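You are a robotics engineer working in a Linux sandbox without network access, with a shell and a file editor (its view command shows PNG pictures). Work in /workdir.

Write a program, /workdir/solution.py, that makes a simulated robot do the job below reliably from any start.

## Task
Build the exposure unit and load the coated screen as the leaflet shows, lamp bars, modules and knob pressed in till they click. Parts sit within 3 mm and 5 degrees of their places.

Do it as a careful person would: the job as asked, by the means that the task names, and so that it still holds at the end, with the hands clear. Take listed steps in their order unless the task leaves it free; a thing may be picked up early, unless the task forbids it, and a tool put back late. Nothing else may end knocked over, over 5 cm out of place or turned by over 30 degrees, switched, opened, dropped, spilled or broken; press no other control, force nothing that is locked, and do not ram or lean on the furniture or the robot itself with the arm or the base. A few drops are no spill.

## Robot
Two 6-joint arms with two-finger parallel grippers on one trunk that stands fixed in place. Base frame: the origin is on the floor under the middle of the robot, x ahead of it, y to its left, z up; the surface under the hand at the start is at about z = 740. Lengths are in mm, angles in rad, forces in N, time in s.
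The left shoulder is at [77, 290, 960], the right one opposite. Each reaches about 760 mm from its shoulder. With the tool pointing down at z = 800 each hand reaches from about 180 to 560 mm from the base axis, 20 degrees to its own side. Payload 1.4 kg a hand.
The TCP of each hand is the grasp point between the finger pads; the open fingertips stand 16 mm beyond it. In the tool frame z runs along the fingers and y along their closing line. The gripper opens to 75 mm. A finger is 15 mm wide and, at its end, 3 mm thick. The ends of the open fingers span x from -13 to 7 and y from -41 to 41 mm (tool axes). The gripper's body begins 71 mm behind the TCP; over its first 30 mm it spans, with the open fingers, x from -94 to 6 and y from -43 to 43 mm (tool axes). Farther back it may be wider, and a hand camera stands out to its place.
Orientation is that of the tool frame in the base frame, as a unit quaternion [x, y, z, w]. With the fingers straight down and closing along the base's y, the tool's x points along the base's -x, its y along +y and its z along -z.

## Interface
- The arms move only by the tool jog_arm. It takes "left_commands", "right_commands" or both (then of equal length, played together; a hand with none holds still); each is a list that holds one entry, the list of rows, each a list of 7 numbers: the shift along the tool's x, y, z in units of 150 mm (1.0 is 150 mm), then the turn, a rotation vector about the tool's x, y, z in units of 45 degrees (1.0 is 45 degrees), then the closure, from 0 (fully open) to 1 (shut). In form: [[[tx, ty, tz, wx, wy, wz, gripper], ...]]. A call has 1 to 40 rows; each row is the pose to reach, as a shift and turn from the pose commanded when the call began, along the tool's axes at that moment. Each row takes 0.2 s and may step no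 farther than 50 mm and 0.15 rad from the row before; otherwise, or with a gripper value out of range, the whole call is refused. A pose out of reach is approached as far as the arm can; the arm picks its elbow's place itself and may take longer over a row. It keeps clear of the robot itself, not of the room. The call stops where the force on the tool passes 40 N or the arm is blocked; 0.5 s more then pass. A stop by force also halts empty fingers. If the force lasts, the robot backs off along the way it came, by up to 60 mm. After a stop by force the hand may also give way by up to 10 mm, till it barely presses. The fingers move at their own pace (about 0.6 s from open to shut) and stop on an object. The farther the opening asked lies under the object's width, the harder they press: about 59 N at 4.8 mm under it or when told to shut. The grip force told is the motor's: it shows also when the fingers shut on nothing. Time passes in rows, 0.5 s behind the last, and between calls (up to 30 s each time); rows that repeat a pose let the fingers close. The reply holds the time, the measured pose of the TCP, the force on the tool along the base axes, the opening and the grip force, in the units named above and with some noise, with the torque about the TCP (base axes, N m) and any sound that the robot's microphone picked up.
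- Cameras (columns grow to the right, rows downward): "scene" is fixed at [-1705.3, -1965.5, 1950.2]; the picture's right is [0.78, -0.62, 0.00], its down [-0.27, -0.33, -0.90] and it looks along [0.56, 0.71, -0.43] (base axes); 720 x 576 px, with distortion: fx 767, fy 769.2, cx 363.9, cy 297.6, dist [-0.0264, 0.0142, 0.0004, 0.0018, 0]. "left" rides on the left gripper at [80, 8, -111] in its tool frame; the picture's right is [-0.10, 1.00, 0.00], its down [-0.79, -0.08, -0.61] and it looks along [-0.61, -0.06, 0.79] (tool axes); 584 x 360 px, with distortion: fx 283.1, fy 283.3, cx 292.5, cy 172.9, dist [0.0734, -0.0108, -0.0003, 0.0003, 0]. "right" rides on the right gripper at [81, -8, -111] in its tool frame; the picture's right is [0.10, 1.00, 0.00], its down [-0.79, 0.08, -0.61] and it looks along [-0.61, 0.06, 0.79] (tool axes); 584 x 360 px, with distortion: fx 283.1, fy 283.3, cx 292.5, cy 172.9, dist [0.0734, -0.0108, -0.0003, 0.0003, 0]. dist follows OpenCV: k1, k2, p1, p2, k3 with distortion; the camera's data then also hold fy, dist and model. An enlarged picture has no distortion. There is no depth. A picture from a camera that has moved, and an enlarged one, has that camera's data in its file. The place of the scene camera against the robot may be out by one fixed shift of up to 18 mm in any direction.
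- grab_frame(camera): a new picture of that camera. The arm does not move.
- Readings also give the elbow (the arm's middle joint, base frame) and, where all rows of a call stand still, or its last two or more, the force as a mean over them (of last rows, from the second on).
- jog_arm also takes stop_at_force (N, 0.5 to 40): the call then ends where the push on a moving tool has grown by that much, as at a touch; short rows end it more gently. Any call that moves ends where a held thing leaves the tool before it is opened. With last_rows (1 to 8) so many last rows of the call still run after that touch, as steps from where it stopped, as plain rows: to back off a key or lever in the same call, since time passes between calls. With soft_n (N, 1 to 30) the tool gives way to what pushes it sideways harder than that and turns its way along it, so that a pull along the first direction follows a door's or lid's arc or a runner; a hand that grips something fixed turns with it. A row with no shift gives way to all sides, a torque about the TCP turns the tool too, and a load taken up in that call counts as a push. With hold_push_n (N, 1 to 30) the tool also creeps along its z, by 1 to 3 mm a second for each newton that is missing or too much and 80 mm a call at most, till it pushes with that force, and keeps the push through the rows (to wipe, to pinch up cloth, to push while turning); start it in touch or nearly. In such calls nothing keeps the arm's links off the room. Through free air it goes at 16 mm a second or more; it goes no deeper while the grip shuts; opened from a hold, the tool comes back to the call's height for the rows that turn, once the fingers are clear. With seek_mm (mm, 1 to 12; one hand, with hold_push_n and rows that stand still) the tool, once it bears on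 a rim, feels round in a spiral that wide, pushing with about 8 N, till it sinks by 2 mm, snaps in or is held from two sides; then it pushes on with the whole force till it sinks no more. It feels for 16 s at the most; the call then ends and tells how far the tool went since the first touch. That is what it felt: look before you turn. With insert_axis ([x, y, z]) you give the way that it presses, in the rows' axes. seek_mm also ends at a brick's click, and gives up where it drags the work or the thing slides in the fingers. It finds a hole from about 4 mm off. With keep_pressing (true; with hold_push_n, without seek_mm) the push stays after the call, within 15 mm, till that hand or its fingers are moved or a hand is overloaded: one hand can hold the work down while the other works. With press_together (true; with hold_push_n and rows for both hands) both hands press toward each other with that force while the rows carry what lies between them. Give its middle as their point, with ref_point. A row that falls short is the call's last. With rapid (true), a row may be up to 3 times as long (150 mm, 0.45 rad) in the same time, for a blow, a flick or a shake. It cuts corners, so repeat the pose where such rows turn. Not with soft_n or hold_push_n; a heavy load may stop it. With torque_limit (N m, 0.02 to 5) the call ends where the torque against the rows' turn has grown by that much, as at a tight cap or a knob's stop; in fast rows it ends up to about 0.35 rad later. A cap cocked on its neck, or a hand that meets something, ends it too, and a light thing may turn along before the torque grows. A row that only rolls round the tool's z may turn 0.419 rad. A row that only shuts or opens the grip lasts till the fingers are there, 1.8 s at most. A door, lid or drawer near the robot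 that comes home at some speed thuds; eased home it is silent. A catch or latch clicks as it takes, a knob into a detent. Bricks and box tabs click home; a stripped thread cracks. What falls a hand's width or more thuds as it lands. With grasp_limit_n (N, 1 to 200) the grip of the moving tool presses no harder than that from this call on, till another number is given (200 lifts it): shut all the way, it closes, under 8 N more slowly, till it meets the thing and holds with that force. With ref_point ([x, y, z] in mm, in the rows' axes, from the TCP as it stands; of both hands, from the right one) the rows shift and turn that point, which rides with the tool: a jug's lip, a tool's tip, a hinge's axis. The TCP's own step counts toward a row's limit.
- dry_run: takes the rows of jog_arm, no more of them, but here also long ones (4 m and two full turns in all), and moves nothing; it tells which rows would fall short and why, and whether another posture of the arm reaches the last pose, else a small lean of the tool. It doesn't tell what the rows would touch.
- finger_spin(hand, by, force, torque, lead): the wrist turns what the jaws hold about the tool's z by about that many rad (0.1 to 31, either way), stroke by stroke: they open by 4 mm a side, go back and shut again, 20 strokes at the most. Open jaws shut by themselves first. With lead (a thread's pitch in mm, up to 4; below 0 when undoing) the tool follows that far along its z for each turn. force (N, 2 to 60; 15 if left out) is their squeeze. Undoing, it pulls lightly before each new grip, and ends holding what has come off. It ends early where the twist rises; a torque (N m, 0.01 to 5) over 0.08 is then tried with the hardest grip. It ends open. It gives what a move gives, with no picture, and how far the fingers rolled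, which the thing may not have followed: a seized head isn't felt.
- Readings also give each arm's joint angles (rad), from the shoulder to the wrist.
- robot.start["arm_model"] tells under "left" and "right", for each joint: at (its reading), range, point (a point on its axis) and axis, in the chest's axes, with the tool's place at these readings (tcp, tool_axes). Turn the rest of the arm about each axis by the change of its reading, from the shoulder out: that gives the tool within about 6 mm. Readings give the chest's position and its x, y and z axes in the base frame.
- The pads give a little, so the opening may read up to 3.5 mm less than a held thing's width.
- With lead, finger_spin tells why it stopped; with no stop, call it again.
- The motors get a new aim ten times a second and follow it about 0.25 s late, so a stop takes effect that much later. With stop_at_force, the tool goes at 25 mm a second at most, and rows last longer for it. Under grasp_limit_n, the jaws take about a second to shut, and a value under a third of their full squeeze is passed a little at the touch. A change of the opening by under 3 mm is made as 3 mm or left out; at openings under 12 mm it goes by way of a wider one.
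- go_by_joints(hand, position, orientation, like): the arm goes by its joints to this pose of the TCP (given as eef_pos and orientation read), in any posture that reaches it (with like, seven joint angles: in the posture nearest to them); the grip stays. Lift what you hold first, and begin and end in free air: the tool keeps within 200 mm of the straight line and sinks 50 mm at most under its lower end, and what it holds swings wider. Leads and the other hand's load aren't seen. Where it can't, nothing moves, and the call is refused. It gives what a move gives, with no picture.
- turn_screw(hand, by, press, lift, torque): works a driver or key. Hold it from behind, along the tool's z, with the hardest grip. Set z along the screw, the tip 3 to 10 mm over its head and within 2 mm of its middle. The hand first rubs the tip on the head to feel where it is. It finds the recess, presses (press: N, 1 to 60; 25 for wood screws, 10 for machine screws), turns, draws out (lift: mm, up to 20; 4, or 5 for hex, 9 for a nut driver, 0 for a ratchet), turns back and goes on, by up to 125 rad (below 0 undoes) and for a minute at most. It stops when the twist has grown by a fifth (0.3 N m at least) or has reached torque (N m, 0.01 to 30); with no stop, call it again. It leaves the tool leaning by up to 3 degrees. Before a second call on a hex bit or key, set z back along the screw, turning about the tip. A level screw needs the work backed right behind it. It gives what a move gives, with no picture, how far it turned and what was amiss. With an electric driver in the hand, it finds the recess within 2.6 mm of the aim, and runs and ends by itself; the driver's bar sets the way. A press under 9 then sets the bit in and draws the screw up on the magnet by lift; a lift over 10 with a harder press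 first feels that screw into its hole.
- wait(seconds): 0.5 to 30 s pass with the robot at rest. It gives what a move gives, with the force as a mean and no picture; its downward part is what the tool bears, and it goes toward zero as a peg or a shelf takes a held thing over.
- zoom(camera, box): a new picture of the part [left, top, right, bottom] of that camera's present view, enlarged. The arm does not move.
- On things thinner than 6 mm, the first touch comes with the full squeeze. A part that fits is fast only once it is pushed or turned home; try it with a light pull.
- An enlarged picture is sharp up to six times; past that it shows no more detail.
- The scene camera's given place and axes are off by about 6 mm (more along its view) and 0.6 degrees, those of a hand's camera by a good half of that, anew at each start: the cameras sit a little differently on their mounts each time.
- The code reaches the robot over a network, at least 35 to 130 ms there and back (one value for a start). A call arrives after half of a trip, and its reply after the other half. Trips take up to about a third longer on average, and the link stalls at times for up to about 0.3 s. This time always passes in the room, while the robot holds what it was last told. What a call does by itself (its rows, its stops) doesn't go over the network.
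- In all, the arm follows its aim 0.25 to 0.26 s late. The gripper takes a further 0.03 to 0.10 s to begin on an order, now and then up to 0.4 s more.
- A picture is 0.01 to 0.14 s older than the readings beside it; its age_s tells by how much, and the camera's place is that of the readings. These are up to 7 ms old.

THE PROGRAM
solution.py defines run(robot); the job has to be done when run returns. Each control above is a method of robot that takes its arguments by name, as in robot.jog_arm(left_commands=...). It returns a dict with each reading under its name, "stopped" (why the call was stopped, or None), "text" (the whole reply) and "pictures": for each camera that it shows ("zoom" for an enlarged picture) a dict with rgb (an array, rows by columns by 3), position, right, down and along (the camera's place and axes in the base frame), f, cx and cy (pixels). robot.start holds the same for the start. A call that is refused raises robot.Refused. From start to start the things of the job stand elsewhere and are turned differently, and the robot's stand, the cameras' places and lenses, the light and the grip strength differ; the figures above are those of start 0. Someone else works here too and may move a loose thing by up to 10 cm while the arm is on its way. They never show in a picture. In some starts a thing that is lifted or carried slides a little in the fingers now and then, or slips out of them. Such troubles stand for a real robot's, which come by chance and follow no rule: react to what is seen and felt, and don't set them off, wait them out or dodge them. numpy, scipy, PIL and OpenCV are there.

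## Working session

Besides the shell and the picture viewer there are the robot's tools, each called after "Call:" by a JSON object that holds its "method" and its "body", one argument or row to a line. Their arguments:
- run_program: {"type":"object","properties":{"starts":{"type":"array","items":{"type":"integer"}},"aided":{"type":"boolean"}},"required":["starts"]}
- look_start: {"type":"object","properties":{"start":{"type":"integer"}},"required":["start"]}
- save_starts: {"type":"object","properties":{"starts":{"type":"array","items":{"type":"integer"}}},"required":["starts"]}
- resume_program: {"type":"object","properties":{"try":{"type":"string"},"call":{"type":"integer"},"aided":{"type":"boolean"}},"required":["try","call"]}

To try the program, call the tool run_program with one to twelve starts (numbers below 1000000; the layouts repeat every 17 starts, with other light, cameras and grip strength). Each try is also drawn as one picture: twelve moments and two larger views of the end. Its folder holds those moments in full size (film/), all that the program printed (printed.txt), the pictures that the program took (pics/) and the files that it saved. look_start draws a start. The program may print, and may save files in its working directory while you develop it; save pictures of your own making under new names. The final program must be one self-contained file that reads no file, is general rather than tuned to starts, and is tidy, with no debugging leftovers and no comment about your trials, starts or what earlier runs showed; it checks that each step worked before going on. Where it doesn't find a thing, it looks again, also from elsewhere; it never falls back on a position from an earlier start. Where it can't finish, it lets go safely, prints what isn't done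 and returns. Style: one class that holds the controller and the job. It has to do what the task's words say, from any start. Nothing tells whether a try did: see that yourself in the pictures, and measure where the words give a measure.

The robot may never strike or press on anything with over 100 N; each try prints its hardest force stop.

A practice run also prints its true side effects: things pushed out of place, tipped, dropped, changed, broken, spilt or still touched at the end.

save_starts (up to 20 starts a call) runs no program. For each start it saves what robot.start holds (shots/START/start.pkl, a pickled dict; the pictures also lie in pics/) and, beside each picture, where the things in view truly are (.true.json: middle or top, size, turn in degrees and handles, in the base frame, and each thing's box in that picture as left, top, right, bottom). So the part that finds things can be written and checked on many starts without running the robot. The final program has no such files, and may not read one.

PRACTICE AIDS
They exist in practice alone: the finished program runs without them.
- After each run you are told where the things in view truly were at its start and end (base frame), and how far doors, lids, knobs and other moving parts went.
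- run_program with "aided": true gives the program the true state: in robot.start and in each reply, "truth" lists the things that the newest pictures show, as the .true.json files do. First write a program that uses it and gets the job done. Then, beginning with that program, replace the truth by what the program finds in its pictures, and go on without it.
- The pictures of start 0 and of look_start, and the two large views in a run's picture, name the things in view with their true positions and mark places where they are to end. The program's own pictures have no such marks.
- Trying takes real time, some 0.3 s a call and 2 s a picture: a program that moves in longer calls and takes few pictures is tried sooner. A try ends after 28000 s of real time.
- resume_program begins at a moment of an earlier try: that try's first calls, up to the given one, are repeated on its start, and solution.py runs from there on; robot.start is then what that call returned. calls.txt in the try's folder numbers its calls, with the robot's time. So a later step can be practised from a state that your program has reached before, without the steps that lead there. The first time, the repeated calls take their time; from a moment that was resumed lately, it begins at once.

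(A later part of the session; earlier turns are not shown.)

Call:
{"method": "run_program", "body": {
  "starts": [3,4,15,11],
  "aided": true
}}

```text
start 3: the program ran to its end; ended at 2048 s after 1355 calls; force stops 0; side effects: none; picture: runs/023_start3/film.png
truly, at the start (base frame, mm): exposure unit case middle [482.0, 48.0, 759.0], turned -94.0 degrees; corner post middle [387.0, 280.0, 780.0], turned 60.0 degrees; corner post middle [436.0, 266.0, 780.0], turned -89.0 degrees; corner post middle [314.0, 384.0, 771.0], turned -28.0 degrees; corner post middle [316.0, 233.0, 771.0], turned 72.0 degrees; framed glass pane middle [587.0, 412.0, 755.0], turned -79.0 degrees; coated screen middle [408.0, 393.0, 758.0], turned -89.0 degrees; pressure pad middle [623.0, -194.0, 780.0], turned -89.0 degrees; ring weight middle [658.0, -320.0, 760.0], turned -12.0 degrees; lamp bar middle [538.0, -196.0, 757.0], turned -89.0 degrees; lamp bar middle [338.0, -146.0, 757.0], turned 103.0 degrees; lamp bar middle [450.0, -198.0, 757.0], turned -89.0 degrees; lamp bar middle [406.0, -198.0, 757.0], turned -89.0 degrees; lamp driver middle [337.0, -379.0, 764.0], turned -176.0 degrees; cooling fan middle [481.0, -293.0, 758.0], turned -179.0 degrees; switch module middle [554.0, -330.0, 760.0], turned -94.0 degrees
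truly, at the end (base frame, mm): exposure unit case middle [487.0, 46.0, 759.0], turned -94.0 degrees; corner post middle [425.0, 177.0, 783.0], turned -11.0 degrees; corner post middle [554.0, -4.0, 783.0], turned 85.0 degrees; corner post middle [413.0, 6.0, 783.0], turned 164.0 degrees; corner post middle [567.0, 167.0, 783.0], turned -114.0 degrees; framed glass pane middle [489.0, 86.0, 813.0], turned -94.0 degrees; coated screen middle [489.0, 86.0, 819.0], turned 85.0 degrees; pressure pad middle [486.0, 84.0, 843.0], turned -95.0 degrees; ring weight middle [485.0, 85.0, 845.0], turned -19.0 degrees; lamp bar middle [436.0, 90.0, 760.0], turned -94.0 degrees; lamp bar middle [508.0, 85.0, 760.0], turned -94.0 degrees; lamp bar middle [472.0, 87.0, 760.0], turned -94.0 degrees; lamp driver middle [548.0, -58.0, 781.0], turned -94.0 degrees; cooling fan middle [492.0, -54.0, 775.0], turned 176.0 degrees; switch module middle [419.0, -31.0, 778.0], turned 86.0 degrees; timer knob middle [416.0, -71.0, 776.0], turned -84.0 degrees
Trying again, as the weight does not sit in its place.
Trying again, as the weight does not go in.
Trying again, as a part is not to be found.
Trying again, as a part is not to be found.
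Trying again, as a part is not to be found.
Trying again, as the case is not in view.
Giving up.
Not in place: 1 x weight

start 4: the program ran to its end; ended at 953 s after 598 calls; force stops 0; side effects: none; picture: runs/023_start4/film.png
truly, at the start (base frame, mm): exposure unit case middle [450.0, 50.0, 759.0], turned -90.0 degrees; corner post middle [486.0, 290.0, 780.0], turned -39.0 degrees; corner post middle [302.0, 214.0, 771.0], turned 21.0 degrees; corner post middle [558.0, 318.0, 780.0], turned 60.0 degrees; corner post middle [393.0, 247.0, 780.0], turned -155.0 degrees; framed glass pane middle [570.0, 450.0, 755.0], turned 83.0 degrees; coated screen middle [333.0, 453.0, 758.0], turned 101.0 degrees; pressure pad middle [577.0, -174.0, 780.0], turned 83.0 degrees; ring weight middle [533.0, -330.0, 760.0], turned 11.0 degrees; lamp bar middle [479.0, -192.0, 757.0], turned -90.0 degrees; lamp bar middle [435.0, -192.0, 757.0], turned -90.0 degrees; lamp bar middle [391.0, -193.0, 757.0], turned -90.0 degrees; lamp bar middle [310.0, -154.0, 757.0], turned -180.0 degrees; lamp driver middle [311.0, -382.0, 762.0], turned -49.0 degrees; cooling fan middle [430.0, -385.0, 755.0], turned 68.0 degrees; switch module middle [368.0, -286.0, 760.0], turned 35.0 degrees
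truly, at the end (base frame, mm): exposure unit case middle [363.0, 68.0, 759.0], turned -97.0 degrees; corner post middle [486.0, 290.0, 780.0], turned -39.0 degrees; corner post middle [316.0, 230.0, 771.0], turned 91.0 degrees; corner post middle [558.0, 318.0, 780.0], turned 60.0 degrees; corner post middle [393.0, 247.0, 780.0], turned -155.0 degrees; framed glass pane middle [570.0, 450.0, 755.0], turned 83.0 degrees; coated screen middle [333.0, 453.0, 758.0], turned 101.0 degrees; pressure pad middle [575.0, -179.0, 780.0], turned 86.0 degrees; ring weight middle [540.0, -337.0, 760.0], turned 14.0 degrees; lamp bar middle [350.0, 110.0, 760.0], turned -97.0 degrees; lamp bar middle [314.0, 114.0, 760.0], turned -97.0 degrees; lamp bar middle [421.0, 101.0, 760.0], turned -97.0 degrees; lamp bar middle [385.0, 105.0, 760.0], turned -97.0 degrees; lamp driver middle [320.0, -401.0, 762.0], turned -47.0 degrees; cooling fan middle [363.0, -27.0, 779.0], turned 174.0 degrees; switch module middle [373.0, -301.0, 760.0], turned 38.0 degrees
Trying again, as the bar is no longer where it was.
Trying again, as the right arm was stopped: stopped in row 1 (right hand): the held thing left the tool; the commanded pose is now the measured one.
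Trying again, as the case is no longer where it was.
Trying again, as the right arm does not reach.
Trying again, as the right arm does not reach.
Trying again, as the fan is no longer where it was.
Trying again, as the fan is no longer where it was.
Giving up.
Not in place: 1 x fan, 1 x driver, 1 x knob, 1 x switch, 4 x post, 1 x pane, 1 x screen, 1 x pad, 1 x weight

start 15: the program ran to its end; ended at 1066 s after 658 calls; force stops 0; side effects: none; picture: runs/023_start15/film.png
truly, at the start (base frame, mm): exposure unit case middle [488.0, 47.0, 759.0], turned 90.0 degrees; corner post middle [319.0, 213.0, 771.0], turned 151.0 degrees; corner post middle [525.0, 238.0, 780.0], turned -114.0 degrees; corner post middle [491.0, 288.0, 780.0], turned -56.0 degrees; corner post middle [425.0, 294.0, 780.0], turned -31.0 degrees; framed glass pane middle [582.0, 428.0, 755.0], turned 132.0 degrees; coated screen middle [353.0, 408.0, 758.0], turned -94.0 degrees; pressure pad middle [567.0, -191.0, 780.0], turned -87.0 degrees; ring weight middle [637.0, -306.0, 758.0], turned -31.0 degrees; lamp bar middle [482.0, -195.0, 757.0], turned -87.0 degrees; lamp bar middle [420.0, -220.0, 757.0], turned 54.0 degrees; lamp bar middle [301.0, -139.0, 757.0], turned 110.0 degrees; lamp bar middle [350.0, -201.0, 757.0], turned -87.0 degrees; lamp driver middle [508.0, -297.0, 764.0], turned 22.0 degrees; cooling fan middle [388.0, -308.0, 758.0], turned -168.0 degrees; switch module middle [293.0, -321.0, 760.0], turned -96.0 degrees
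truly, at the end (base frame, mm): exposure unit case middle [355.0, 44.0, 759.0], turned 90.0 degrees; corner post middle [319.0, 213.0, 771.0], turned 151.0 degrees; corner post middle [525.0, 238.0, 780.0], turned -114.0 degrees; corner post middle [491.0, 288.0, 780.0], turned -56.0 degrees; corner post middle [425.0, 294.0, 780.0], turned -31.0 degrees; framed glass pane middle [582.0, 428.0, 755.0], turned 132.0 degrees; coated screen middle [353.0, 408.0, 758.0], turned -94.0 degrees; pressure pad middle [567.0, -191.0, 780.0], turned -87.0 degrees; ring weight middle [637.0, -306.0, 758.0], turned -31.0 degrees; lamp bar middle [409.0, 3.0, 760.0], turned -90.0 degrees; lamp bar middle [301.0, 4.0, 760.0], turned 90.0 degrees; lamp bar middle [373.0, 4.0, 760.0], turned 90.0 degrees; lamp bar middle [337.0, 4.0, 760.0], turned 90.0 degrees; lamp driver middle [508.0, -297.0, 764.0], turned 22.0 degrees; cooling fan middle [336.0, 140.0, 782.0], turned -3.0 degrees; switch module middle [293.0, -321.0, 760.0], turned -96.0 degrees
Trying again, as the right arm does not reach.
Trying again, as the right arm cannot follow a line.
Trying again, as the right arm cannot follow a line.
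Trying again, as the left arm was stopped: out of reach.
Trying again, as a part is not to be found.
Trying again, as a part is not to be found.
Giving up.
Not in place: 1 x fan, 1 x driver, 1 x knob, 1 x switch, 4 x post, 1 x pane, 1 x screen, 1 x pad, 1 x weight

start 11: the program ran to its end; ended at 1592 s after 997 calls; force stops 0; side effects: none; picture: runs/023_start11/film.png
truly, at the start (base frame, mm): exposure unit case middle [567.0, 105.0, 759.0], turned -88.0 degrees; corner post middle [453.0, 320.0, 780.0], turned -74.0 degrees; corner post middle [393.0, 269.0, 771.0], turned -54.0 degrees; corner post middle [334.0, 417.0, 780.0], turned 66.0 degrees; corner post middle [338.0, 372.0, 780.0], turned 92.0 degrees; framed glass pane middle [602.0, 517.0, 755.0], turned 44.0 degrees; coated screen middle [378.0, 533.0, 758.0], turned 97.0 degrees; pressure pad middle [605.0, -144.0, 780.0], turned -87.0 degrees; ring weight middle [575.0, -330.0, 759.0], turned 76.0 degrees; lamp bar middle [520.0, -149.0, 757.0], turned -87.0 degrees; lamp bar middle [340.0, -58.0, 754.0], turned -90.0 degrees; lamp bar middle [432.0, -154.0, 757.0], turned -87.0 degrees; lamp bar middle [388.0, -157.0, 757.0], turned -87.0 degrees; lamp driver middle [328.0, -321.0, 764.0], turned -167.0 degrees; cooling fan middle [497.0, -282.0, 758.0], turned 3.0 degrees; switch module middle [468.0, -330.0, 760.0], turned 58.0 degrees
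truly, at the end (base frame, mm): exposure unit case middle [567.0, 104.0, 759.0], turned -86.0 degrees; corner post middle [488.0, 225.0, 783.0], turned 148.0 degrees; corner post middle [641.0, 63.0, 783.0], turned -98.0 degrees; corner post middle [630.0, 234.0, 783.0], turned -97.0 degrees; corner post middle [499.0, 54.0, 783.0], turned -76.0 degrees; framed glass pane middle [566.0, 143.0, 813.0], turned -86.0 degrees; coated screen middle [565.0, 141.0, 819.0], turned 94.0 degrees; pressure pad middle [564.0, 138.0, 843.0], turned -86.0 degrees; ring weight middle [565.0, 138.0, 845.0], turned 146.0 degrees; lamp bar middle [547.0, 143.0, 760.0], turned -86.0 degrees; lamp bar middle [582.0, 146.0, 760.0], turned -86.0 degrees; lamp bar middle [618.0, 148.0, 760.0], turned -87.0 degrees; lamp bar middle [511.0, 141.0, 760.0], turned -86.0 degrees; lamp driver middle [641.0, 9.0, 781.0], turned -86.0 degrees; cooling fan middle [586.0, 5.0, 775.0], turned 4.0 degrees; red peg middle [370.0, -478.0, 748.0], turned 10.0 degrees
Trying again, as the bar is no longer where it was.
Trying again, as the weight is no longer where it was.
The unit is built and the screen is loaded.
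```

```bash
cd /workdir; ls runs/023_start3; wc runs/023_start*/log.txt; tail -qn1 runs/023_start*/log.txt; grep -n "SETBACK" runs/023_start*/log.txt | cut -c1-170
```

```text
calls.txt
dev.pkl
film
film.png
log.txt
pics
printed.txt
solution.py
  421  5063 24079 runs/023_start11/log.txt
  184  2356 11005 runs/023_start15/log.txt
  531  6771 31759 runs/023_start3/log.txt
  272  3472 16204 runs/023_start4/log.txt
 1408 17662 83047 total
997 end; cpu 170
658 end; cpu 149
1355 end; cpu 218
598 end; cpu 139
runs/023_start11/log.txt:116:381 SETBACK in pick the bar is no longer where it was
runs/023_start11/log.txt:368:899 SETBACK in pick the weight is no longer where it was
runs/023_start15/log.txt:153:396 SETBACK in correct the right arm does not reach
runs/023_start15/log.txt:161:437 SETBACK in travel the left arm was stopped: out of reach
runs/023_start15/log.txt:172:550 SETBACK in advance a part is not to be found
runs/023_start15/log.txt:183:657 SETBACK in advance a part is not to be found
runs/023_start3/log.txt:406:845 SETBACK in advance the weight does not sit in its place
runs/023_start3/log.txt:496:952 SETBACK in insert the weight does not go in
runs/023_start3/log.txt:512:1156 SETBACK in advance a part is not to be found
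runs/023_start3/log.txt:522:1259 SETBACK in advance a part is not to be found
runs/023_start3/log.txt:529:1345 SETBACK in advance a part is not to be found
runs/023_start3/log.txt:530:1354 SETBACK in find_case the case is not in view
runs/023_start4/log.txt:65:259 SETBACK in pick the bar is no longer where it was
runs/023_start4/log.txt:137:374 SETBACK in insert the right arm was stopped: stopped in row 1 (right hand): the held thing left the tool; the commanded pose is now the me
runs/023_start4/log.txt:151:402 SETBACK in sight_seat the case is no longer where it was
runs/023_start4/log.txt:253:550 SETBACK in correct the right arm does not reach
runs/023_start4/log.txt:255:554 SETBACK in set_down the right arm does not reach
runs/023_start4/log.txt:264:584 SETBACK in pick the fan is no longer where it was
runs/023_start4/log.txt:271:597 SETBACK in pick the fan is no longer where it was
```

```bash
cd /workdir && ls -la --time-style=full-iso runs/023_start*/{log.txt,solution.py} | cut -c24-; sed -n '56,72p;118,175p' runs/023_start4/log.txt | cut -c1-190
```

```text
t 24079 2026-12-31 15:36:55.025961611 +0000 runs/023_start11/log.txt
t 99303 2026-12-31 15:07:49.300295121 +0000 runs/023_start11/solution.py
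t 11005 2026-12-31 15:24:59.673931439 +0000 runs/023_start15/log.txt
t 99303 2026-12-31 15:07:49.611640024 +0000 runs/023_start15/solution.py
t 31759 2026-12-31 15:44:19.117084139 +0000 runs/023_start3/log.txt
t 99303 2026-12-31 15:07:49.476748587 +0000 runs/023_start3/solution.py
t 16204 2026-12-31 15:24:13.869929507 +0000 runs/023_start4/log.txt
t 99303 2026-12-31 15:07:49.502974716 +0000 runs/023_start4/solution.py
247 bear -9 [-0.5 -2.6 -1.1 -0.8 0.1 0.2] true [365 89 761] y-89 T1 F 7.9
248 bear -13 [-0.3 -2.8 -1.6 -1 0.1 0.3] true [365 89 761] y-89 T1 F 12.3
249 >> ['heard: snap']
249 bear -18 [-0.5 -2.2 -2.9 -1.2 0.3 0.4] true [365 90 760] y-89 T0 F 16.9
250 bear -4 [0.5 -1 -1.2 -1 -0 0.4] true [365 90 760] y-89 T0 F 4.9
251 bear 0 [-0.1 0.6 -0.8 -0.7 0.2 0.5] true [365 90 760] y-89 T0 F 0.5
253 -- state
253 plan bar 1.8 r@[473 -199 769] tilt7 ask0 m16 -> r@[327 86 772] tilt7 ask0 m8
259 refit bar 0.13 n173 [6.2 8 0.2 0.1 0 -0.9]
259 SETBACK in pick the bar is no longer where it was
263 case [343.4 46.6 740] y-89.7 T0.0 true [348 49 759] y-89 T0
263 find_again
270 inspect bar 0.00 [488.7 -181.9 756.3] y82.4 T90.0 true [391 -193 757] y-90 T0
282 inspect bar 0.88 [414.3 -278 757.4] y90.1 T0.1 true [420 -272 757] y-89 T0
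282 -- state
282 plan bar 2.0 r@[414 -279 772] tilt7 ask0 m16 -> r@[325 85 774] tilt7 ask0 m8
285 refit bar 0.98 n165 [0.6 3.2 -0.1 0.6 -0 0.2]
355 see 0.46/0.83 [-0.6 0.1 9 -0.3 0.2 0.2] true [361 -50 784] y-179 T3
357 grasp 0.47 n67 [0 0 0 0 0 0.]
357 see 0.47/0.85 [-0.9 0.8 9.6 0.1 0.1 0.1] true [361 -49 785] y-179 T2
359 grasp 0.37 n67 [0 0 0 0 0 0.]
359 see 0.37/0.84 [0.2 1.3 10.2 0 0 -0] true [362 -49 785] y-179 T2
361 grasp 0.39 n67 [0 0 0 0 0 0.]
361 see 0.39/0.85 [0.3 0.3 9.7 -0.2 -0 -0.1] true [362 -50 785] y-179 T2
363 bear -4 [1.5 0.3 0.8 -0.3 -0.3 0] true [362 -50 777] y-179 T2 F 3.8
364 grasp 0.58 n67 [0 -0 0 0 0 -0.]
364 see 0.58/0.86 [0 0.1 1.6 -0.2 -0.1 0] true [362 -50 777] y-179 T2
366 bear -9 [0.5 -0.3 0.2 -0.3 -0.3 0] true [362 -50 776] y-179 T2 F 8.6
367 bear -13 [0.6 -0.8 -0.8 -0.6 -0.4 0.3] true [362 -50 776] y-179 T2 F 13.0
368 bear -18 [1 -1.1 -1.8 -0.8 -0.5 0.2] true [362 -50 776] y-179 T2 F 18.8
369 bear -22 [-0.4 -0.2 -2.6 -0.9 -0.5 0.5] true [362 -50 776] y-179 T2 F 21.7
370 bear -26 [-0 -0.2 -3.9 -0.9 -0.5 0.7] true [362 -50 775] y-178 T0 F 26.8
371 bear -4 [0.5 0.8 0.2 -0.4 -0.6 0.8] true [362 -50 775] y-178 T0 F 5.5
372 bear 0 [-1.3 0.6 1.2 -0.4 -0.2 0.7] true [362 -50 775] y-178 T0 F 0.7
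373 >> ['heard: snap']
374 >> ['stopped in row 1 (right hand): the held thing left the tool; the commanded pose is now the measured one']
374 SETBACK in insert the right arm was stopped: stopped in row 1 (right hand): the held thing left the tool; the commanded pose is now the measured one
376 bear 0 [0.6 1.6 2.2 -0.3 -0.6 0.5] true [362 -50 775] y-178 T0 F 0.3
382 case [343.7 45.9 740] y-89.7 T0.0 true [348 50 759] y-89 T0
382 find_again
389 inspect fan 0.87 [358.1 -52.1 779] y-89.2 T0.6 true [362 -50 775] y-178 T0
389 -- state
389 plan fan 1.1 r@[358 -51 796] tilt7 ask0 m16 -> r@[357 -54 793] tilt7 ask0 m8
393 refit fan 0.89 n94 [-1 -2 -0.6 0.5 0 0.2]
393 correct [-2.3 -1.8 -0.1 0.2 0.1 0.2]
397 grasp 0.93 n67 [-0.3 -0 0 -0.3 -0.6 -0.2]
399 picked fan w 39.0 sag [ 0.7 0.3 -34.3 -0.1 0.2 0.2]
399 insert
402 grasp 0.78 n68 [0.1 -0.3 -1.5 3.4 -4.5 -2.3]
402 refit case 0.19 n360 [-2.5 -1.4 1.3 -0.1 -0.2 2]
402 SETBACK in sight_seat the case is no longer where it was
404 set_down
405 >> ['heard: pop']
406 grasp 0.95 n68 [-0 0.4 0.7 -5.6 4.2 2]
415 case [360.1 63.1 740] y-97.9 T0.0 true [363 68 759] y-97 T0
415 find_again
422 inspect fan 0.79 [355.9 -33.7 782.4] y83.0 T3.3 true [362 -33 776] y174 T0
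422 -- state
422 plan fan 1.5 r@[357 -33 799] tilt5 ask2 m16 -> r@[358 -37 793] tilt7 ask0 m8
426 refit fan 0.85 n94 [0.9 -3.2 -0.5 0.3 -0.2 0.7]
426 correct [0.4 -3.9 -1.7 0.1 -0 0.8]
430 grasp 0.97 n67 [1.2 -0.3 0 -0.2 -1.1 0.2]
432 picked fan w 39.4 sag [-1.8 -1.6 -6.9 -0.8 0.6 0.3]
432 insert
435 grasp 0.83 n69 [-0.4 0.2 2.6 -0 0 0]
435 see 0.83/0.92 [1.7 -1.8 18.6 0.1 -0.7 -0.4] true [364 -33 791] y171 T5
437 grasp 0.85 n67 [0.2 -0.1 -1.5 1.5 5.3 0.5]
437 see 0.85/0.93 [-0.1 -3.5 10.1 -5.6 -0.8 -0.4] true [363 -32 781] y172 T5
439 see 0.85/0.93 [0.2 1.2 11.3 -2.2 -0.5 0.2] true [362 -28 783] y172 T2
441 see 0.87/0.94 [-0.8 -2.8 8.7 -1.5 0.1 0] true [361 -32 780] y172 T1
443 see 0.89/0.93 [1.4 2.3 10.2 0.2 -0.1 0.2] true [363 -27 782] y172 T1
445 see 0.81/0.94 [0.1 0.8 10.3 0.1 -0.1 -0.1] true [362 -29 782] y172 T1
447 bear -4 [0.9 1.4 10 0.3 -0.2 -0.1] true [362 -29 782] y172 T1 F 4.0
448 see 0.84/0.94 [0.1 0.7 10.1 0.2 -0.1 -0.1] true [362 -29 782] y172 T1
450 bear -9 [0.3 -0.3 8.7 0.3 -0.2 -0.2] true [362 -29 781] y172 T2 F 7.2
```

View /workdir/runs/023_start11/film.png

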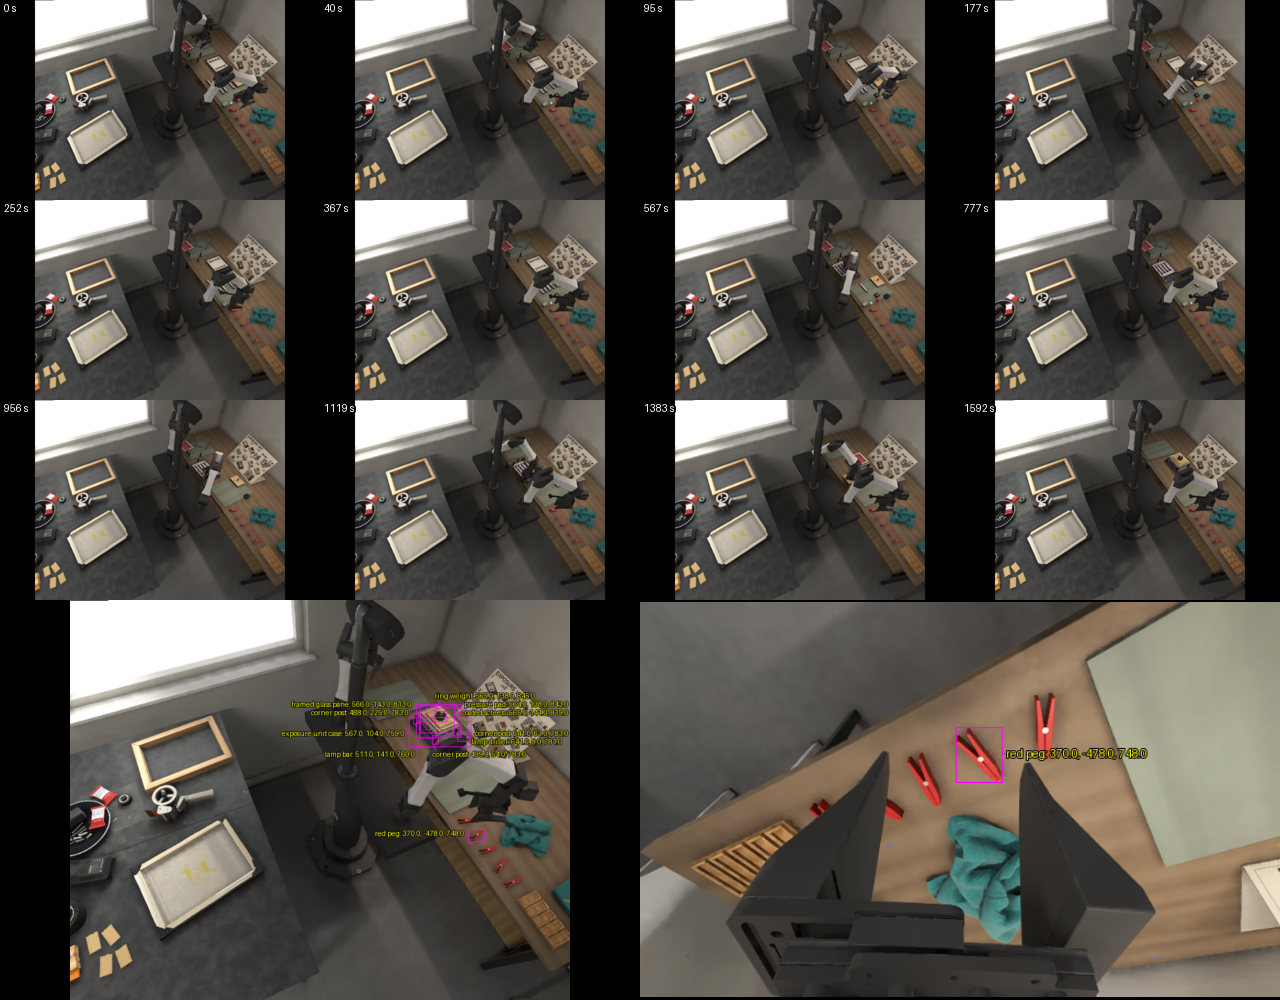

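```bash
cd /workdir && sed -n '120,162p' runs/023_start15/log.txt | grep -v "grasp 0" | cut -c1-150; echo; sed -n '335,420p' runs/023_start3/log.txt | grep -v correct | cut -c1-140
```

```text
357 see 0.72/0.87 [-0.5 -0 8.6 0.2 0.1 0.2] true [341 143 782] y-1 T8
359 bear -4 [-0.9 1.3 6.2 0.6 0.3 0.1] true [341 144 780] y-1 T8 F 4.0
360 see 0.60/0.87 [-0.2 0.9 6.9 0.4 0 0.2] true [341 144 780] y-1 T8
362 bear -9 [-1.3 -0.6 5 0.5 0.3 0.2] true [341 144 780] y-1 T8 F 8.0
363 bear -13 [-1.7 -0.5 4.4 0.8 0.3 0.2] true [341 144 780] y-1 T8 F 13.4
364 bear -18 [-4.2 0.6 2.5 1.1 0.9 0.3] true [341 144 780] y-1 T8 F 18.4
365 bear -22 [-6.5 -1.1 -1.2 1.3 1.8 0.2] true [341 144 779] y-1 T9 F 20.7
366 bear -26 [-7 -1.2 -3.4 1.9 2.6 0.1] true [342 144 778] y-1 T11 F 25.8
367 bear -4 [-0.9 0.3 4.3 2.6 1.2 -0] true [341 144 779] y-1 T10 F 5.5
368 bear 0 [2.1 0.2 5.9 3 0.6 -0.1] true [341 144 779] y-1 T10 F 0.3
372 bear 0 [0.6 0 7.9 3 0.9 -0] true [341 143 779] y0 T11 F -0.3
375 see 0.63/0.85 [-0.5 0.6 5.2 0.5 -0 0.1] true [343 144 782] y-1 T10
377 see 0.65/0.86 [-2 -3.3 5.1 -0.5 0.4 -0] true [342 140 784] y-1 T10
379 see 0.68/0.89 [0.6 1.1 10.5 0.2 -0.4 -0.1] true [344 145 792] y-1 T9
381 see 0.59/0.89 [-1.6 0 7.6 -0.1 -0.1 -0] true [342 144 789] y-1 T10
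383 bear -4 [-2.8 -0.3 -2.8 -0.1 0.3 -0] true [342 144 779] y-1 T10 F 2.8
384 see 0.75/0.89 [ 3.3 0.6 3.7 -0.5 -12.5 1.2] true [342 144 779] y-1 T10
385 bear 0 [ 5.8 -0.4 5.2 -0.5 -12.9 1.1] true [342 144 780] y-1 T10 F -0.7
388 see 0.65/0.87 [0.6 0.7 7.8 0.4 -0.3 0.1] true [341 144 786] y-2 T22
390 see 0.48/0.87 [-0.4 -1.7 9.5 -0.1 0.3 -0.1] true [340 142 788] y-2 T22
392 see 0.72/0.88 [-0 0.9 6.1 0 0.2 0.2] true [340 144 785] y-2 T22
394 see 0.46/0.86 [0.4 -1.7 9.4 -0.2 0.2 -0.2] true [341 142 788] y-3 T22
396 see 0.45/0.84 [0.7 -2.3 9 -0.3 -0.1 0.2] true [341 141 787] y-2 T22
396 SETBACK in correct the right arm does not reach
399 bear 0 [1.1 -2.7 9.8 -0.2 -0.3 0.2] true [341 141 788] y-2 T21 F 0.9
404 case [345.4 42.4 740] y89.5 T0.0 true [355 44 759] y90 T0
404 find_again
410 inspect fan 0.59 [325.3 140.1 783.7] y87.0 T0.7 true [336 140 782] y-3 T0
422 inspect fan 0.59 [326.1 141 779.9] y87.0 T6.1 true [336 140 782] y-3 T0
428 inspect fan 0.31 [204.5 102.8 750.6] y-0.4 T9.9 true [336 140 782] y-3 T0
434 inspect fan 0.19 [206.9 211 758.1] y91.7 T24.3 true [336 140 782] y-3 T0
437 SETBACK in travel the left arm was stopped: out of reach
440 case [347.3 43.5 740] y89.6 T0.0 true [355 44 759] y90 T0

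724 see 0.99/0.95 [1.1 0.3 26.3 -0.1 -0.5 -0.2] true [491 85 845] y86 T0
726 refit unit 0.92 n50 [-2 -6 0.3 -0 -0.3 -0.1]
726 see 1.00/0.92 [1 5.5 13.2 -0.2 0.4 0.3] true [490 85 832] y86 T0
728 refit unit 0.89 n53 [-2.6 -6.7 0.3 -0 -0.2 -0.3]
728 see 0.99/0.89 [0.4 0.6 10.3 0.2 0.2 0.3] true [490 80 829] y86 T0
730 refit unit 0.90 n68 [-2 -9.3 -0.3 0.2 0.1 -0.2]
730 see 1.00/0.90 [-1.8 4.5 11.1 -0.1 -0.3 0] true [488 80 829] y86 T0
732 see 1.00/0.97 [1.4 -9.1 14.6 0.3 0.3 0.3] true [491 76 833] y86 T1
734 see 1.00/1.00 [0.4 -3.1 13.9 -0.3 -0 -0.2] true [490 83 832] y86 T0
736 refit unit 0.90 n52 [-2 -5.2 0.1 0 -0.3 -0.2]
736 see 0.99/0.90 [-0.3 5.4 12.6 -0 0.1 -0.1] true [489 85 832] y86 T0
739 grasp 1.00 n114 [0.3 0.1 -1 0.6 -1.2 0]
739 refit unit 0.93 n51 [-2.2 -8 -0.4 0.1 -0.2 -0.3]
739 see 1.00/0.93 [2.2 4.6 9.5 -1.4 0.3 0.4] true [491 82 827] y86 T1
740 bear 1 [1.9 2.1 9.4 -1.5 0.2 0.2] true [491 82 827] y86 T1 F 0.0
743 see 0.98/1.00 [0.3 -8.6 15.8 -0 -1 -0.3] true [490 77 834] y86 T1
745 see 0.97/0.99 [-0.2 0.3 9.8 0.2 0.4 0.1] true [489 87 828] y86 T1
747 see 0.97/0.97 [-1.2 0.9 11.4 0.3 0.2 0] true [488 87 829] y86 T1
749 refit unit 0.96 n49 [-1.6 -5.1 0.2 0 -0.3 -0.1]
749 see 0.99/0.96 [1.4 4.9 15.3 -0.3 0.1 0.1] true [491 85 835] y86 T0
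751 refit unit 0.97 n68 [-1.5 -9.2 -0.5 0.3 0.4 -0]
751 see 0.98/0.97 [-2 6.2 11.5 -0.2 -0.8 0] true [488 82 830] y86 T1
753 see 1.00/1.00 [ 1.1 -10.8 14.3 0.4 0.5 0.2] true [491 75 833] y86 T1
755 see 1.00/0.94 [0.1 2.6 11.3 0.4 -0 -0.6] true [490 84 831] y86 T0
758 see 0.99/0.96 [-0.7 -1.2 3.4 -0.1 0.2 0.3] true [489 84 822] y86 T0
759 see 1.00/0.96 [-0.8 -1.3 3.3 -0.2 0.2 0.3] true [489 84 822] y86 T0
762 see 0.99/0.99 [-0.7 -1.3 2.1 -0.4 0 0.2] true [489 84 821] y86 T0
767 see 1.00/0.96 [-0 -0.1 2.2 -0.5 -0.2 -0] true [490 85 821] y86 T0
770 refit screen 1.00 n142 [0.5 1.1 0.9 -0.5 0.5 -0] CHECK true [489 85 819] y86 T0
770 -- state
770 plan pad 7.1 r@[622 -202 806] tilt37 ask0 m16 -> r@[491 81 867] tilt37 ask0 m8
775 refit pad 0.93 n116 [-0.7 0.3 0 0.8 -0.8 0.1]
779 grasp 0.97 n120 [-1.5 0.1 1.2 -0.4 -0.6 -0.4]
781 picked pad w 14.0 sag [-0.6 -1.2 -7.5 0 0.5 0.1]
781 insert
784 see 0.90/0.98 [4 -0.2 32.5 0.2 -0.8 0.3] true [493 86 874] y-94 T1
786 see 0.80/1.00 [0.2 0.1 20.4 -0.2 0.2 0.2] true [489 86 863] y-95 T2
788 see 0.85/0.99 [1.7 1.4 10.8 -0.3 0.2 0.1] true [491 87 853] y-95 T2
789 see 0.86/0.99 [1.7 1.3 10.8 -0.2 0.2 0.2] true [491 87 853] y-95 T2
792 see 0.90/0.96 [3.3 3.5 1.4 0.5 -0.5 0] true [492 89 843] y-95 T1
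797 see 0.92/0.84 [-0.6 1 0.8 0.2 -0.6 -1] true [490 86 843] y-95 T1
802 see 0.94/0.98 [0 -0.3 1.9 -0.1 -0.5 -0] true [489 85 844] y-94 T1
805 refit pad 0.97 n115 [-0.9 -1 0.9 0.5 -1.1 0.1] CHECK true [489 85 843] y-94 T0
805 -- state
805 plan weight 7.1 r@[656 -329 769] tilt37 ask0 m16 -> r@[490 83 853] tilt37 ask0 m8
808 refit weight 0.99 n86 [-0.3 3.2 0.2 0 -0 -2.5]
812 grasp 0.98 n74 [-1.1 0.1 0.6 0 -0.9 -0.1]
814 picked weight w 51.4 sag [1 -0.9 -9.9 -0.1 0.2 0.3]
814 insert
817 refit pad 0.82 n102 [-2.4 -2.6 3 0.1 -0.2 -0.2]
817 see 1.00/0.82 [3.8 0.7 54.6 0.1 -0.2 0.1] true [490 85 901] y-22 T1
819 refit pad 0.85 n100 [-2.8 -1.5 3.3 0.1 -0.3 -0.1]
819 see 1.00/0.85 [0.4 1.3 46.1 -0 0.1 -0] true [487 85 892] y-22 T1
821 refit pad 0.86 n101 [-3.4 -0.7 4.1 0.1 -0.3 0.1]
821 see 0.99/0.86 [0.5 1 43.6 -0 0.1 0.1] true [487 85 889] y-22 T1
823 refit pad 0.88 n97 [-3 -1.5 3.5 0.1 -0.3 -0]
823 see 0.99/0.88 [-1.2 -1.1 42.4 -0.2 0.3 0.1] true [485 83 888] y-22 T1
825 refit pad 0.87 n101 [-2.8 -1.7 2.8 0.1 -0.3 -0.2]
825 see 1.00/0.87 [0.6 0.1 47.4 0.1 -0.2 -0.2] true [487 84 893] y-22 T0
827 refit pad 0.99 n94 [-5.8 -2.8 4 -0.3 0.1 -1.3]
827 see 1.00/0.99 [4.4 3 35.1 0.9 -1 1] true [488 86 883] y-22 T0
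828 refit unit 0.95 n83 [-4 -0.7 1.2 -0.8 0.6 -0.8]
828 see 1.00/0.95 [1.4 0.2 38.6 1.3 -1.4 0.5] true [488 86 883] y-22 T0
830 see 1.00/0.91 [-0 -0.3 27.6 0.6 -0.8 0] true [487 84 872] y-22 T0
832 see 0.79/0.89 [-0.4 0.2 16.9 -0.1 -0.6 -0.2] true [487 84 861] y-22 T0
834 see 0.74/0.91 [-0.6 -0.3 8.8 -0.1 -0.4 -0.1] true [486 84 853] y-22 T0
837 see 0.90/0.93 [-0.3 0.9 0.2 0.3 -0.7 0.5] true [486 85 845] y-22 T0
842 see 0.90/0.93 [-0.5 0.1 0.1 0.3 -0.5 0.4] true [486 85 845] y-22 T0
845 refit weight 0.85 n73 [-2.7 1 0.6 -0.3 -0.5 -0.1] CHECK true [486 85 845] y-22 T0
845 SETBACK in advance the weight does not sit in its place
848 case [491.9 41.8 740] y-94.2 T0.0 true [487 46 759] y-94 T0
848 find_again
854 inspect weight 0.86 [489 82.4 845] y-100.7 T0.3 true [486 85 845] y-22 T0
854 -- state
854 plan weight 1.4 l@[487 81 855] tilt15 ask0 m16 -> l@[493 80 854] tilt14 ask0 m8
858 refit weight 0.95 n77 [1.2 1.1 0 -0.1 0.2 -2.1]
862 grasp 0.95 n54 [0.1 -0 0 -0.2 -0.1 -0.1]
864 picked weight w 47.8 sag [-0.5 2.5 -8.4 0.5 0.4 0.1]
864 insert
867 refit pad 0.91 n86 [2.1 3.1 1.8 -0.1 -0.1 -0.6]
867 see 0.89/0.91 [-2.1 -2.1 53.7 0.1 0 0.7] true [490 83 898] y-28 T0
869 refit pad 0.90 n86 [1.9 2.6 1.8 -0.1 -0.1 -0.7]
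869 see 0.95/0.90 [0.5 1.7 44.2 0.3 -0 -0.2] true [493 87 889] y-28 T0
```

```bash
cd /workdir && cat show.py; cat src/c_vision.py | sed -n 1,150p; python3 show.py 023_start3 730,734,825,827,842 3 0.8
```

```text
"""show.py RUN first last [cols] [scale]: pictures of a dev run with their fits"""
import sys,pickle,cv2,numpy as np,glob
D=pickle.load(open(glob.glob(f'/workdir/runs/{sys.argv[1]}/dev.pkl')[0],'rb'));ns=[]
for r in sys.argv[2].split(','):
    a,*b=map(int,r.split('-'));ns+=[n for n in D['pics'] if a<=n<=(b or [a])[0]]
cols=int(sys.argv[3]) if len(sys.argv)>3 else 3;sc=float(sys.argv[4]) if len(sys.argv)>4 else min(1.5,2.6/cols);ims=[]
for n in ns:
    im=cv2.imdecode(D['pics'][n][0],1);im=cv2.resize(im,None,fx=sc,fy=sc,interpolation=cv2.INTER_AREA if sc<1 else cv2.INTER_CUBIC);tags=[]
    for _,tag,k,px,g in D['shots']:
        if k==n:
            tags.append(tag)
            for u,c in zip(px,g):cv2.circle(im,tuple((((u+.5)*sc-.5)*16).astype(int)),12,((255,255,0) if tag=='held' else (0,255,0)) if c>.2 else (0,0,255),-1,cv2.LINE_AA,4)
    cv2.putText(im,f'{n} '+' '.join(dict.fromkeys(tags)),(3,12),0,.42,(0,255,255),1);ims.append(im)
h=max(i.shape[0] for i in ims);w=max(i.shape[1] for i in ims);M=np.zeros((-(-len(ims)//cols)*h,min(cols,len(ims))*w,3),np.uint8)
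for k,i in enumerate(ims):M[k//cols*h:k//cols*h+i.shape[0],k%cols*w:k%cols*w+i.shape[1]]=i
cv2.imwrite('/workdir/m.png',M)
# ---------------------------------------------------------------- matching models to pictures

def project(picture, points):
    """Pixels of points given in the camera's frame."""
    return picture.centre + picture.focal * points[..., :2] / np.maximum(points[..., 2:], 5)


def sample(image, pixels):
    return cv2.remap(image, pixels.astype(np.float32), None, cv2.INTER_LINEAR, borderMode=cv2.BORDER_REPLICATE)


def cover(mask, picture, corners, margin=0):
    """Marks what a convex body hides; corners are in the camera's frame."""
    corners = corners[corners[:, 2] > 10]
    if len(corners) > 2:
        polygon = cv2.convexHull(project(picture, corners).round().astype(np.int32))
        cv2.fillConvexPoly(mask, polygon, 1)
        cv2.polylines(mask, [polygon], True, 1, 1 + int(2 * margin * picture.focal / corners[:, 2].mean()))


def blocked(mask, pixels):
    column, row = np.moveaxis(np.clip(pixels, 0, np.subtract(mask.shape[::-1], 1)).astype(int), -1, 0)
    return mask[row, column] > 0


def edge_candidates(picture, hiders, model, T, reach):
    """Steps in colour within reach pixels across the outline of a model at T in the camera's frame."""
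    points, normals, index = outline(model, inv(T)[:3, 3])
    seen = apply(T, points)
    pixels = project(picture, seen)
    free = (seen[:, 2] > 30) & ~blocked(picture.mask, pixels)
    for other, from_camera in hiders:
        passed, leave = crossings(other, apply(from_camera, seen[free]), from_camera[:3, 3])
        free[free] = ~(passed & (leave > .01)).any(1)
    if free.sum() < 4:
        return None
    points, normals, index, pixels = points[free], normals[free], index[free], pixels[free]
    edges = model.edges[index]
    along = unit(project(picture, apply(T, points + .1 * edges['along'])) - pixels)
    across = along[:, ::-1] * [1, -1]
    across *= np.sign(((project(picture, apply(T, points + .1 * normals)) - pixels) * across).sum(1))[:, None]
    steps = np.arange(-reach - 3.0, reach + 4)
    comb = pixels[:, None] + steps[:, None] * across[:, None]
    colour = sum(sample(picture.image, comb + k * along[:, None]) for k in (-1.5, 0, 1.5)) / 3
    slope = norm(colour[:, 3:-1] - colour[:, 1:-3], axis=2)
    before, peak, after = slope[:, :-2], slope[:, 1:-1], slope[:, 2:]
    ratio = np.log((colour[:, 1:-5] + 12) / (colour[:, 5:-1] + 12))
    weights = WEIGHTS[edges['material']][:, None]
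    contrast = np.where(weights.any(2), (ratio * weights).sum(2), norm(ratio, axis=2) / 2)
    return Record(points=points, pixels=pixels, across=across, index=index, weight=edges['weight'], share=free.mean(),
                  offset=steps[3:-3] + np.clip((before - after) / (2 * (before - 2 * peak + after) - 1e-6), -.5, .5),
                  strength=np.clip(contrast * 12 - .2, 0, 1) * (peak > before) * (peak >= after) * peak / (peak + 5))


def pull_of(match, T, centre):
    """Normal equations of one view, for the model's six freedoms and the camera's two sideways ones."""
    points = apply(T, match.points)
    seen = apply(match.A, points) + match.slip
    miss = match.offset - ((project(match.picture, seen) - match.pixels) * match.across).sum(1)[:, None]
    chance = match.strength * np.exp(-.5 * (miss / match.width) ** 2)
    total = chance.sum(1)
    match.miss, match.found, match.crisp = (chance * miss).sum(1) / (total + 1e-9), total / (total + .15), chance.max(1)
    pull = np.c_[match.across, -(match.across * seen[:, :2]).sum(1) / seen[:, 2]] * match.picture.focal / seen[:, 2:]
    match.pull = pull @ match.A[:3, :3]
    J = np.c_[match.pull, np.cross(points - apply(T, centre), match.pull), pull[:, :2]]
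    weighted = J.T * (match.found * match.weight / match.variance)
    return weighted @ J, weighted @ match.miss


def fit(views, model, T, prior, blurs=(3, 2, 1.2, .7, .4), expected=None, slack=.01):
    """Pulls a model onto the edges in views: (picture, things that may hide it, T's frame in the camera's).

    prior is the information that holds T to expected, blurs are the shrinking capture ranges in mm, and slack
    is how far each camera may be from its given place."""
    expected = T if expected is None else expected
    result = Record(T=T, information=np.zeros((6, 6)), score=0.0, share=0.0, sought=0.0, merit=-1.0, matches=[])
    slips = np.zeros((len(views), 3))
    for blur in blurs:
        matches = []
        for (picture, hiders, A), slip in zip(views, slips):
            scale = picture.focal / max(apply(A @ T, model.centre)[2], 100)
            width = max(blur * scale, 1.1)
            match = edge_candidates(picture, hiders, model, shift(slip) @ A @ T, int(2.5 * width) + 1)
            if match:
                match.picture, match.A, match.slip, match.width = picture, A, slip, width
                match.variance = (.2 + (.2 * scale) ** 2 + (width / 4) ** 2) * (1 + match.weight.sum() / 50)
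                matches.append(match)
        if not matches:
            return result
        for _ in range(3):
            H, g = np.eye(6 + 2 * len(matches)) / slack ** 2, np.zeros(6 + 2 * len(matches))
            H[:6, :6], g[:6] = prior, prior @ difference(expected, T, model.centre)
            g[6:] = -np.concatenate([match.slip[:2] for match in matches]) / slack ** 2
            for k, match in enumerate(matches):
                rows, (own_H, own_g) = np.r_[:6, 6 + 2 * k, 7 + 2 * k], pull_of(match, T, model.centre)
                H[np.ix_(rows, rows)] += own_H
                g[rows] += own_g
            step = np.linalg.solve(H, g)
            T = nudged(T, step[:6], model.centre)
            for match, change in zip(matches, step[6:].reshape(-1, 2)):
                match.slip[:2] += change
        sought = sum(match.weight.sum() for match in matches)
        result = Record(T=T, information=np.linalg.inv(np.linalg.inv(H)[:6, :6]), matches=matches,
                        score=sum(match.weight @ np.clip(match.crisp / .25, 0, 1) for match in matches) / sought,
                        merit=sum(match.weight @ match.crisp for match in matches) - .25 * sought, sought=sought,
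                        share=sum(match.share for match in matches))
    return result


def coloured(image, reference, colours):
    """Where an image has one of these colours."""
    red, green, blue = np.moveaxis(np.log(image / reference + .06), -1, 0)
    values = np.stack([(red + green + blue) / 3, red - green, blue - green], axis=-1)[..., None, :]
    low, high = np.moveaxis(colours, -1, 0)
    return ((values > low) & (values < high)).all(-1).any(-1)


def silhouette(picture, model, T):
    mask = np.zeros_like(picture.mask)
    for body in model.bodies:
        cover(mask, picture, apply(inv(picture.T) @ T, body.corners))
    return mask


def top_view(picture, mask, corner, size, cell, height):
    """The picture as seen from above on a level plane (first index x), and where it is blind."""
    grid = corner + cell * np.moveaxis(np.indices(size), 0, -1)
    seen = apply(inv(picture.T), np.dstack([grid, np.full(size, height)]))
    pixels = project(picture, seen)
    return sample(picture.image, pixels), blocked(mask, pixels) | (seen[..., 2] < 30)


def edge_maps(image, blind, wanted):
    """How well each cell, give or take one, suits an edge of each material facing each of 16 ways."""
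    logs = np.log(cv2.GaussianBlur(image, (0, 0), .6) + 12)
    slope = np.stack([cv2.Sobel(logs, -1, *order) for order in ((0, 1), (1, 0))]) / -4
    strongest = np.take_along_axis(slope, norm(slope, axis=0).argmax(-1)[None, ..., None], -1)[..., 0]
    ways = (rz(np.arange(16) * 22.5) @ X)[:, :2].astype(np.float32)
    maps = []
    for weights in WEIGHTS:
        step = slope @ weights if weights.any() else strongest
        facing = np.tensordot(ways, step, 1)
        facing = facing if weights.any() else np.abs(facing)
        value = (np.clip(facing / .15 - .15, 0, 1) * (facing > .92 * norm(step, axis=0)) * wanted).astype(np.uint8)
        maps += [np.where(blind, np.uint8(35), cv2.dilate(layer, None)) for layer in value]
    return np.array(maps)


def scan(picture, mask, model, rests, region, cell, colours=None):
    """Tries a model in each resting pose all over a region (low and high corner); best (score, pose) per tile."""
```

View /workdir/m.png

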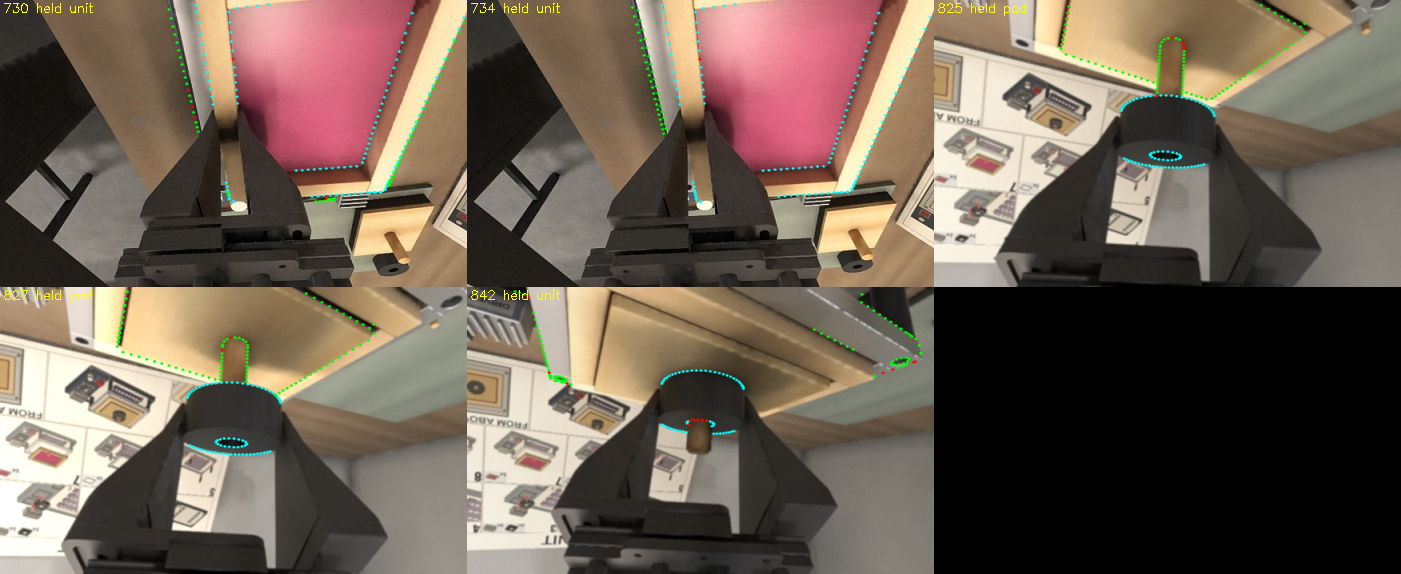

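```bash
cd /workdir && grep -n -A22 -m1 "plan fan" runs/023_start15/log.txt | cut -c1-130; grep -n -A12 -m1 "plan fan" runs/023_start4/log.txt | cut -c1-130; grep -m1 "inspect fan" runs/023_start{4,15}/log.txt
```

```text
104:329 plan fan 3.3 r@[379 -310 775] tilt14 ask0 m16 -> r@[333 144 793] tilt14 ask0 m8
105-332 refit fan 0.95 n94 [-1.2 0.7 -0.1 0.1 -0.3 0.2]
106-332 correct [-1.6 1.5 -0.6 -0 -0.1 -0]
107-336 grasp 0.96 n67 [-0.5 -0.1 -0.2 -0.1 -0.4 -0]
108-338 picked fan w 39.1 sag [-2.5 -1.4 -5.4 -0.1 0.7 0.1]
109-338 insert
110-342 grasp 0.93 n66 [0 -0.5 -0 3.1 8.9 0.1]
111-342 see 0.93/0.89 [5.2 -0.6 21.2 3.4 -9 0.9] true [346 142 796] y0 T1
112-344 grasp 0.72 n66 [0.1 0.2 -0.9 -0 -0 0]
113-344 see 0.72/0.91 [-2 -0.2 7.5 -0.6 0.2 0.1] true [340 143 782] y-1 T9
114-346 see 0.73/0.89 [-1 -0 9.7 -0.4 0.3 -0.1] true [341 143 784] y-1 T9
115-348 see 0.78/0.91 [-0.7 0.4 7.7 -0.1 0.1 0] true [342 144 783] y-1 T9
116-350 bear -4 [-0.8 2.1 3.8 0.2 -0.1 0.2] true [344 144 778] y-1 T8 F 3.4
117-351 see 0.81/0.88 [1.6 1.2 3.9 0.2 -0.5 0] true [344 144 778] y-1 T8
118-352 bear 0 [3.7 1.7 6.2 0.4 -1 0] true [344 144 778] y-1 T8 F -0.8
119-355 see 0.73/0.88 [-0.8 -0.8 9.3 0.1 0.2 0.2] true [341 142 783] y-1 T9
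120-357 see 0.72/0.87 [-0.5 -0 8.6 0.2 0.1 0.2] true [341 143 782] y-1 T8
121-359 bear -4 [-0.9 1.3 6.2 0.6 0.3 0.1] true [341 144 780] y-1 T8 F 4.0
122-360 grasp 0.60 n66 [0 -0 0 0 -0 -0.]
123-360 see 0.60/0.87 [-0.2 0.9 6.9 0.4 0 0.2] true [341 144 780] y-1 T8
124-362 bear -9 [-1.3 -0.6 5 0.5 0.3 0.2] true [341 144 780] y-1 T8 F 8.0
125-363 bear -13 [-1.7 -0.5 4.4 0.8 0.3 0.2] true [341 144 780] y-1 T8 F 13.4
126-364 bear -18 [-4.2 0.6 2.5 1.1 0.9 0.3] true [341 144 780] y-1 T8 F 18.4
109:340 plan fan 1.2 r@[424 -396 775] tilt20 ask4 m16 -> r@[357 -53 793] tilt7 ask0 m8
110-344 refit fan 1.00 n94 [-1 -0.9 -0.7 -0.4 0.4 0.3]
111-344 correct [-0.6 -1.5 -0.9 -0.4 0.5 0]
112-348 grasp 1.00 n67 [0.4 -0 0.2 0.2 -0.4 -0.1]
113-350 picked fan w 39.0 sag [-2.8 3.1 -7 0.3 0.6 0.4]
114-350 insert
115-353 grasp 0.58 n67 [0 -0 0 -0 -0 -0.]
116-353 see 0.58/0.83 [-0.7 -0.9 19.9 0.2 -0.5 -0.4] true [360 -51 794] y-179 T2
117-355 grasp 0.46 n67 [0 0 0 0 0 0.]
118-355 see 0.46/0.83 [-0.6 0.1 9 -0.3 0.2 0.2] true [361 -50 784] y-179 T3
119-357 grasp 0.47 n67 [0 0 0 0 0 0.]
120-357 see 0.47/0.85 [-0.9 0.8 9.6 0.1 0.1 0.1] true [361 -49 785] y-179 T2
121-359 grasp 0.37 n67 [0 0 0 0 0 0.]
runs/023_start4/log.txt:115 inspect fan 0.89 [424.3 -390.5 758.4] y67.8 T13.5 true [430 -385 755] y68 T15
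runs/023_start15/log.txt:115 inspect fan 0.96 [376.4 -310.4 758.2] y12.0 T0.0 true [388 -308 758] y-168 T0
```

```bash
cd /workdir && python3 show.py 023_start15 336,342,351 3 0.85 && cp m.png m2.png && python3 show.py 023_start4 348,357,364 3 0.85 && python3 -c "
import cv2,numpy as np;cv2.imwrite('m.png',np.vstack([cv2.imread('m2.png'),cv2.imread('m.png')]))"
```

```text
(no output)
```

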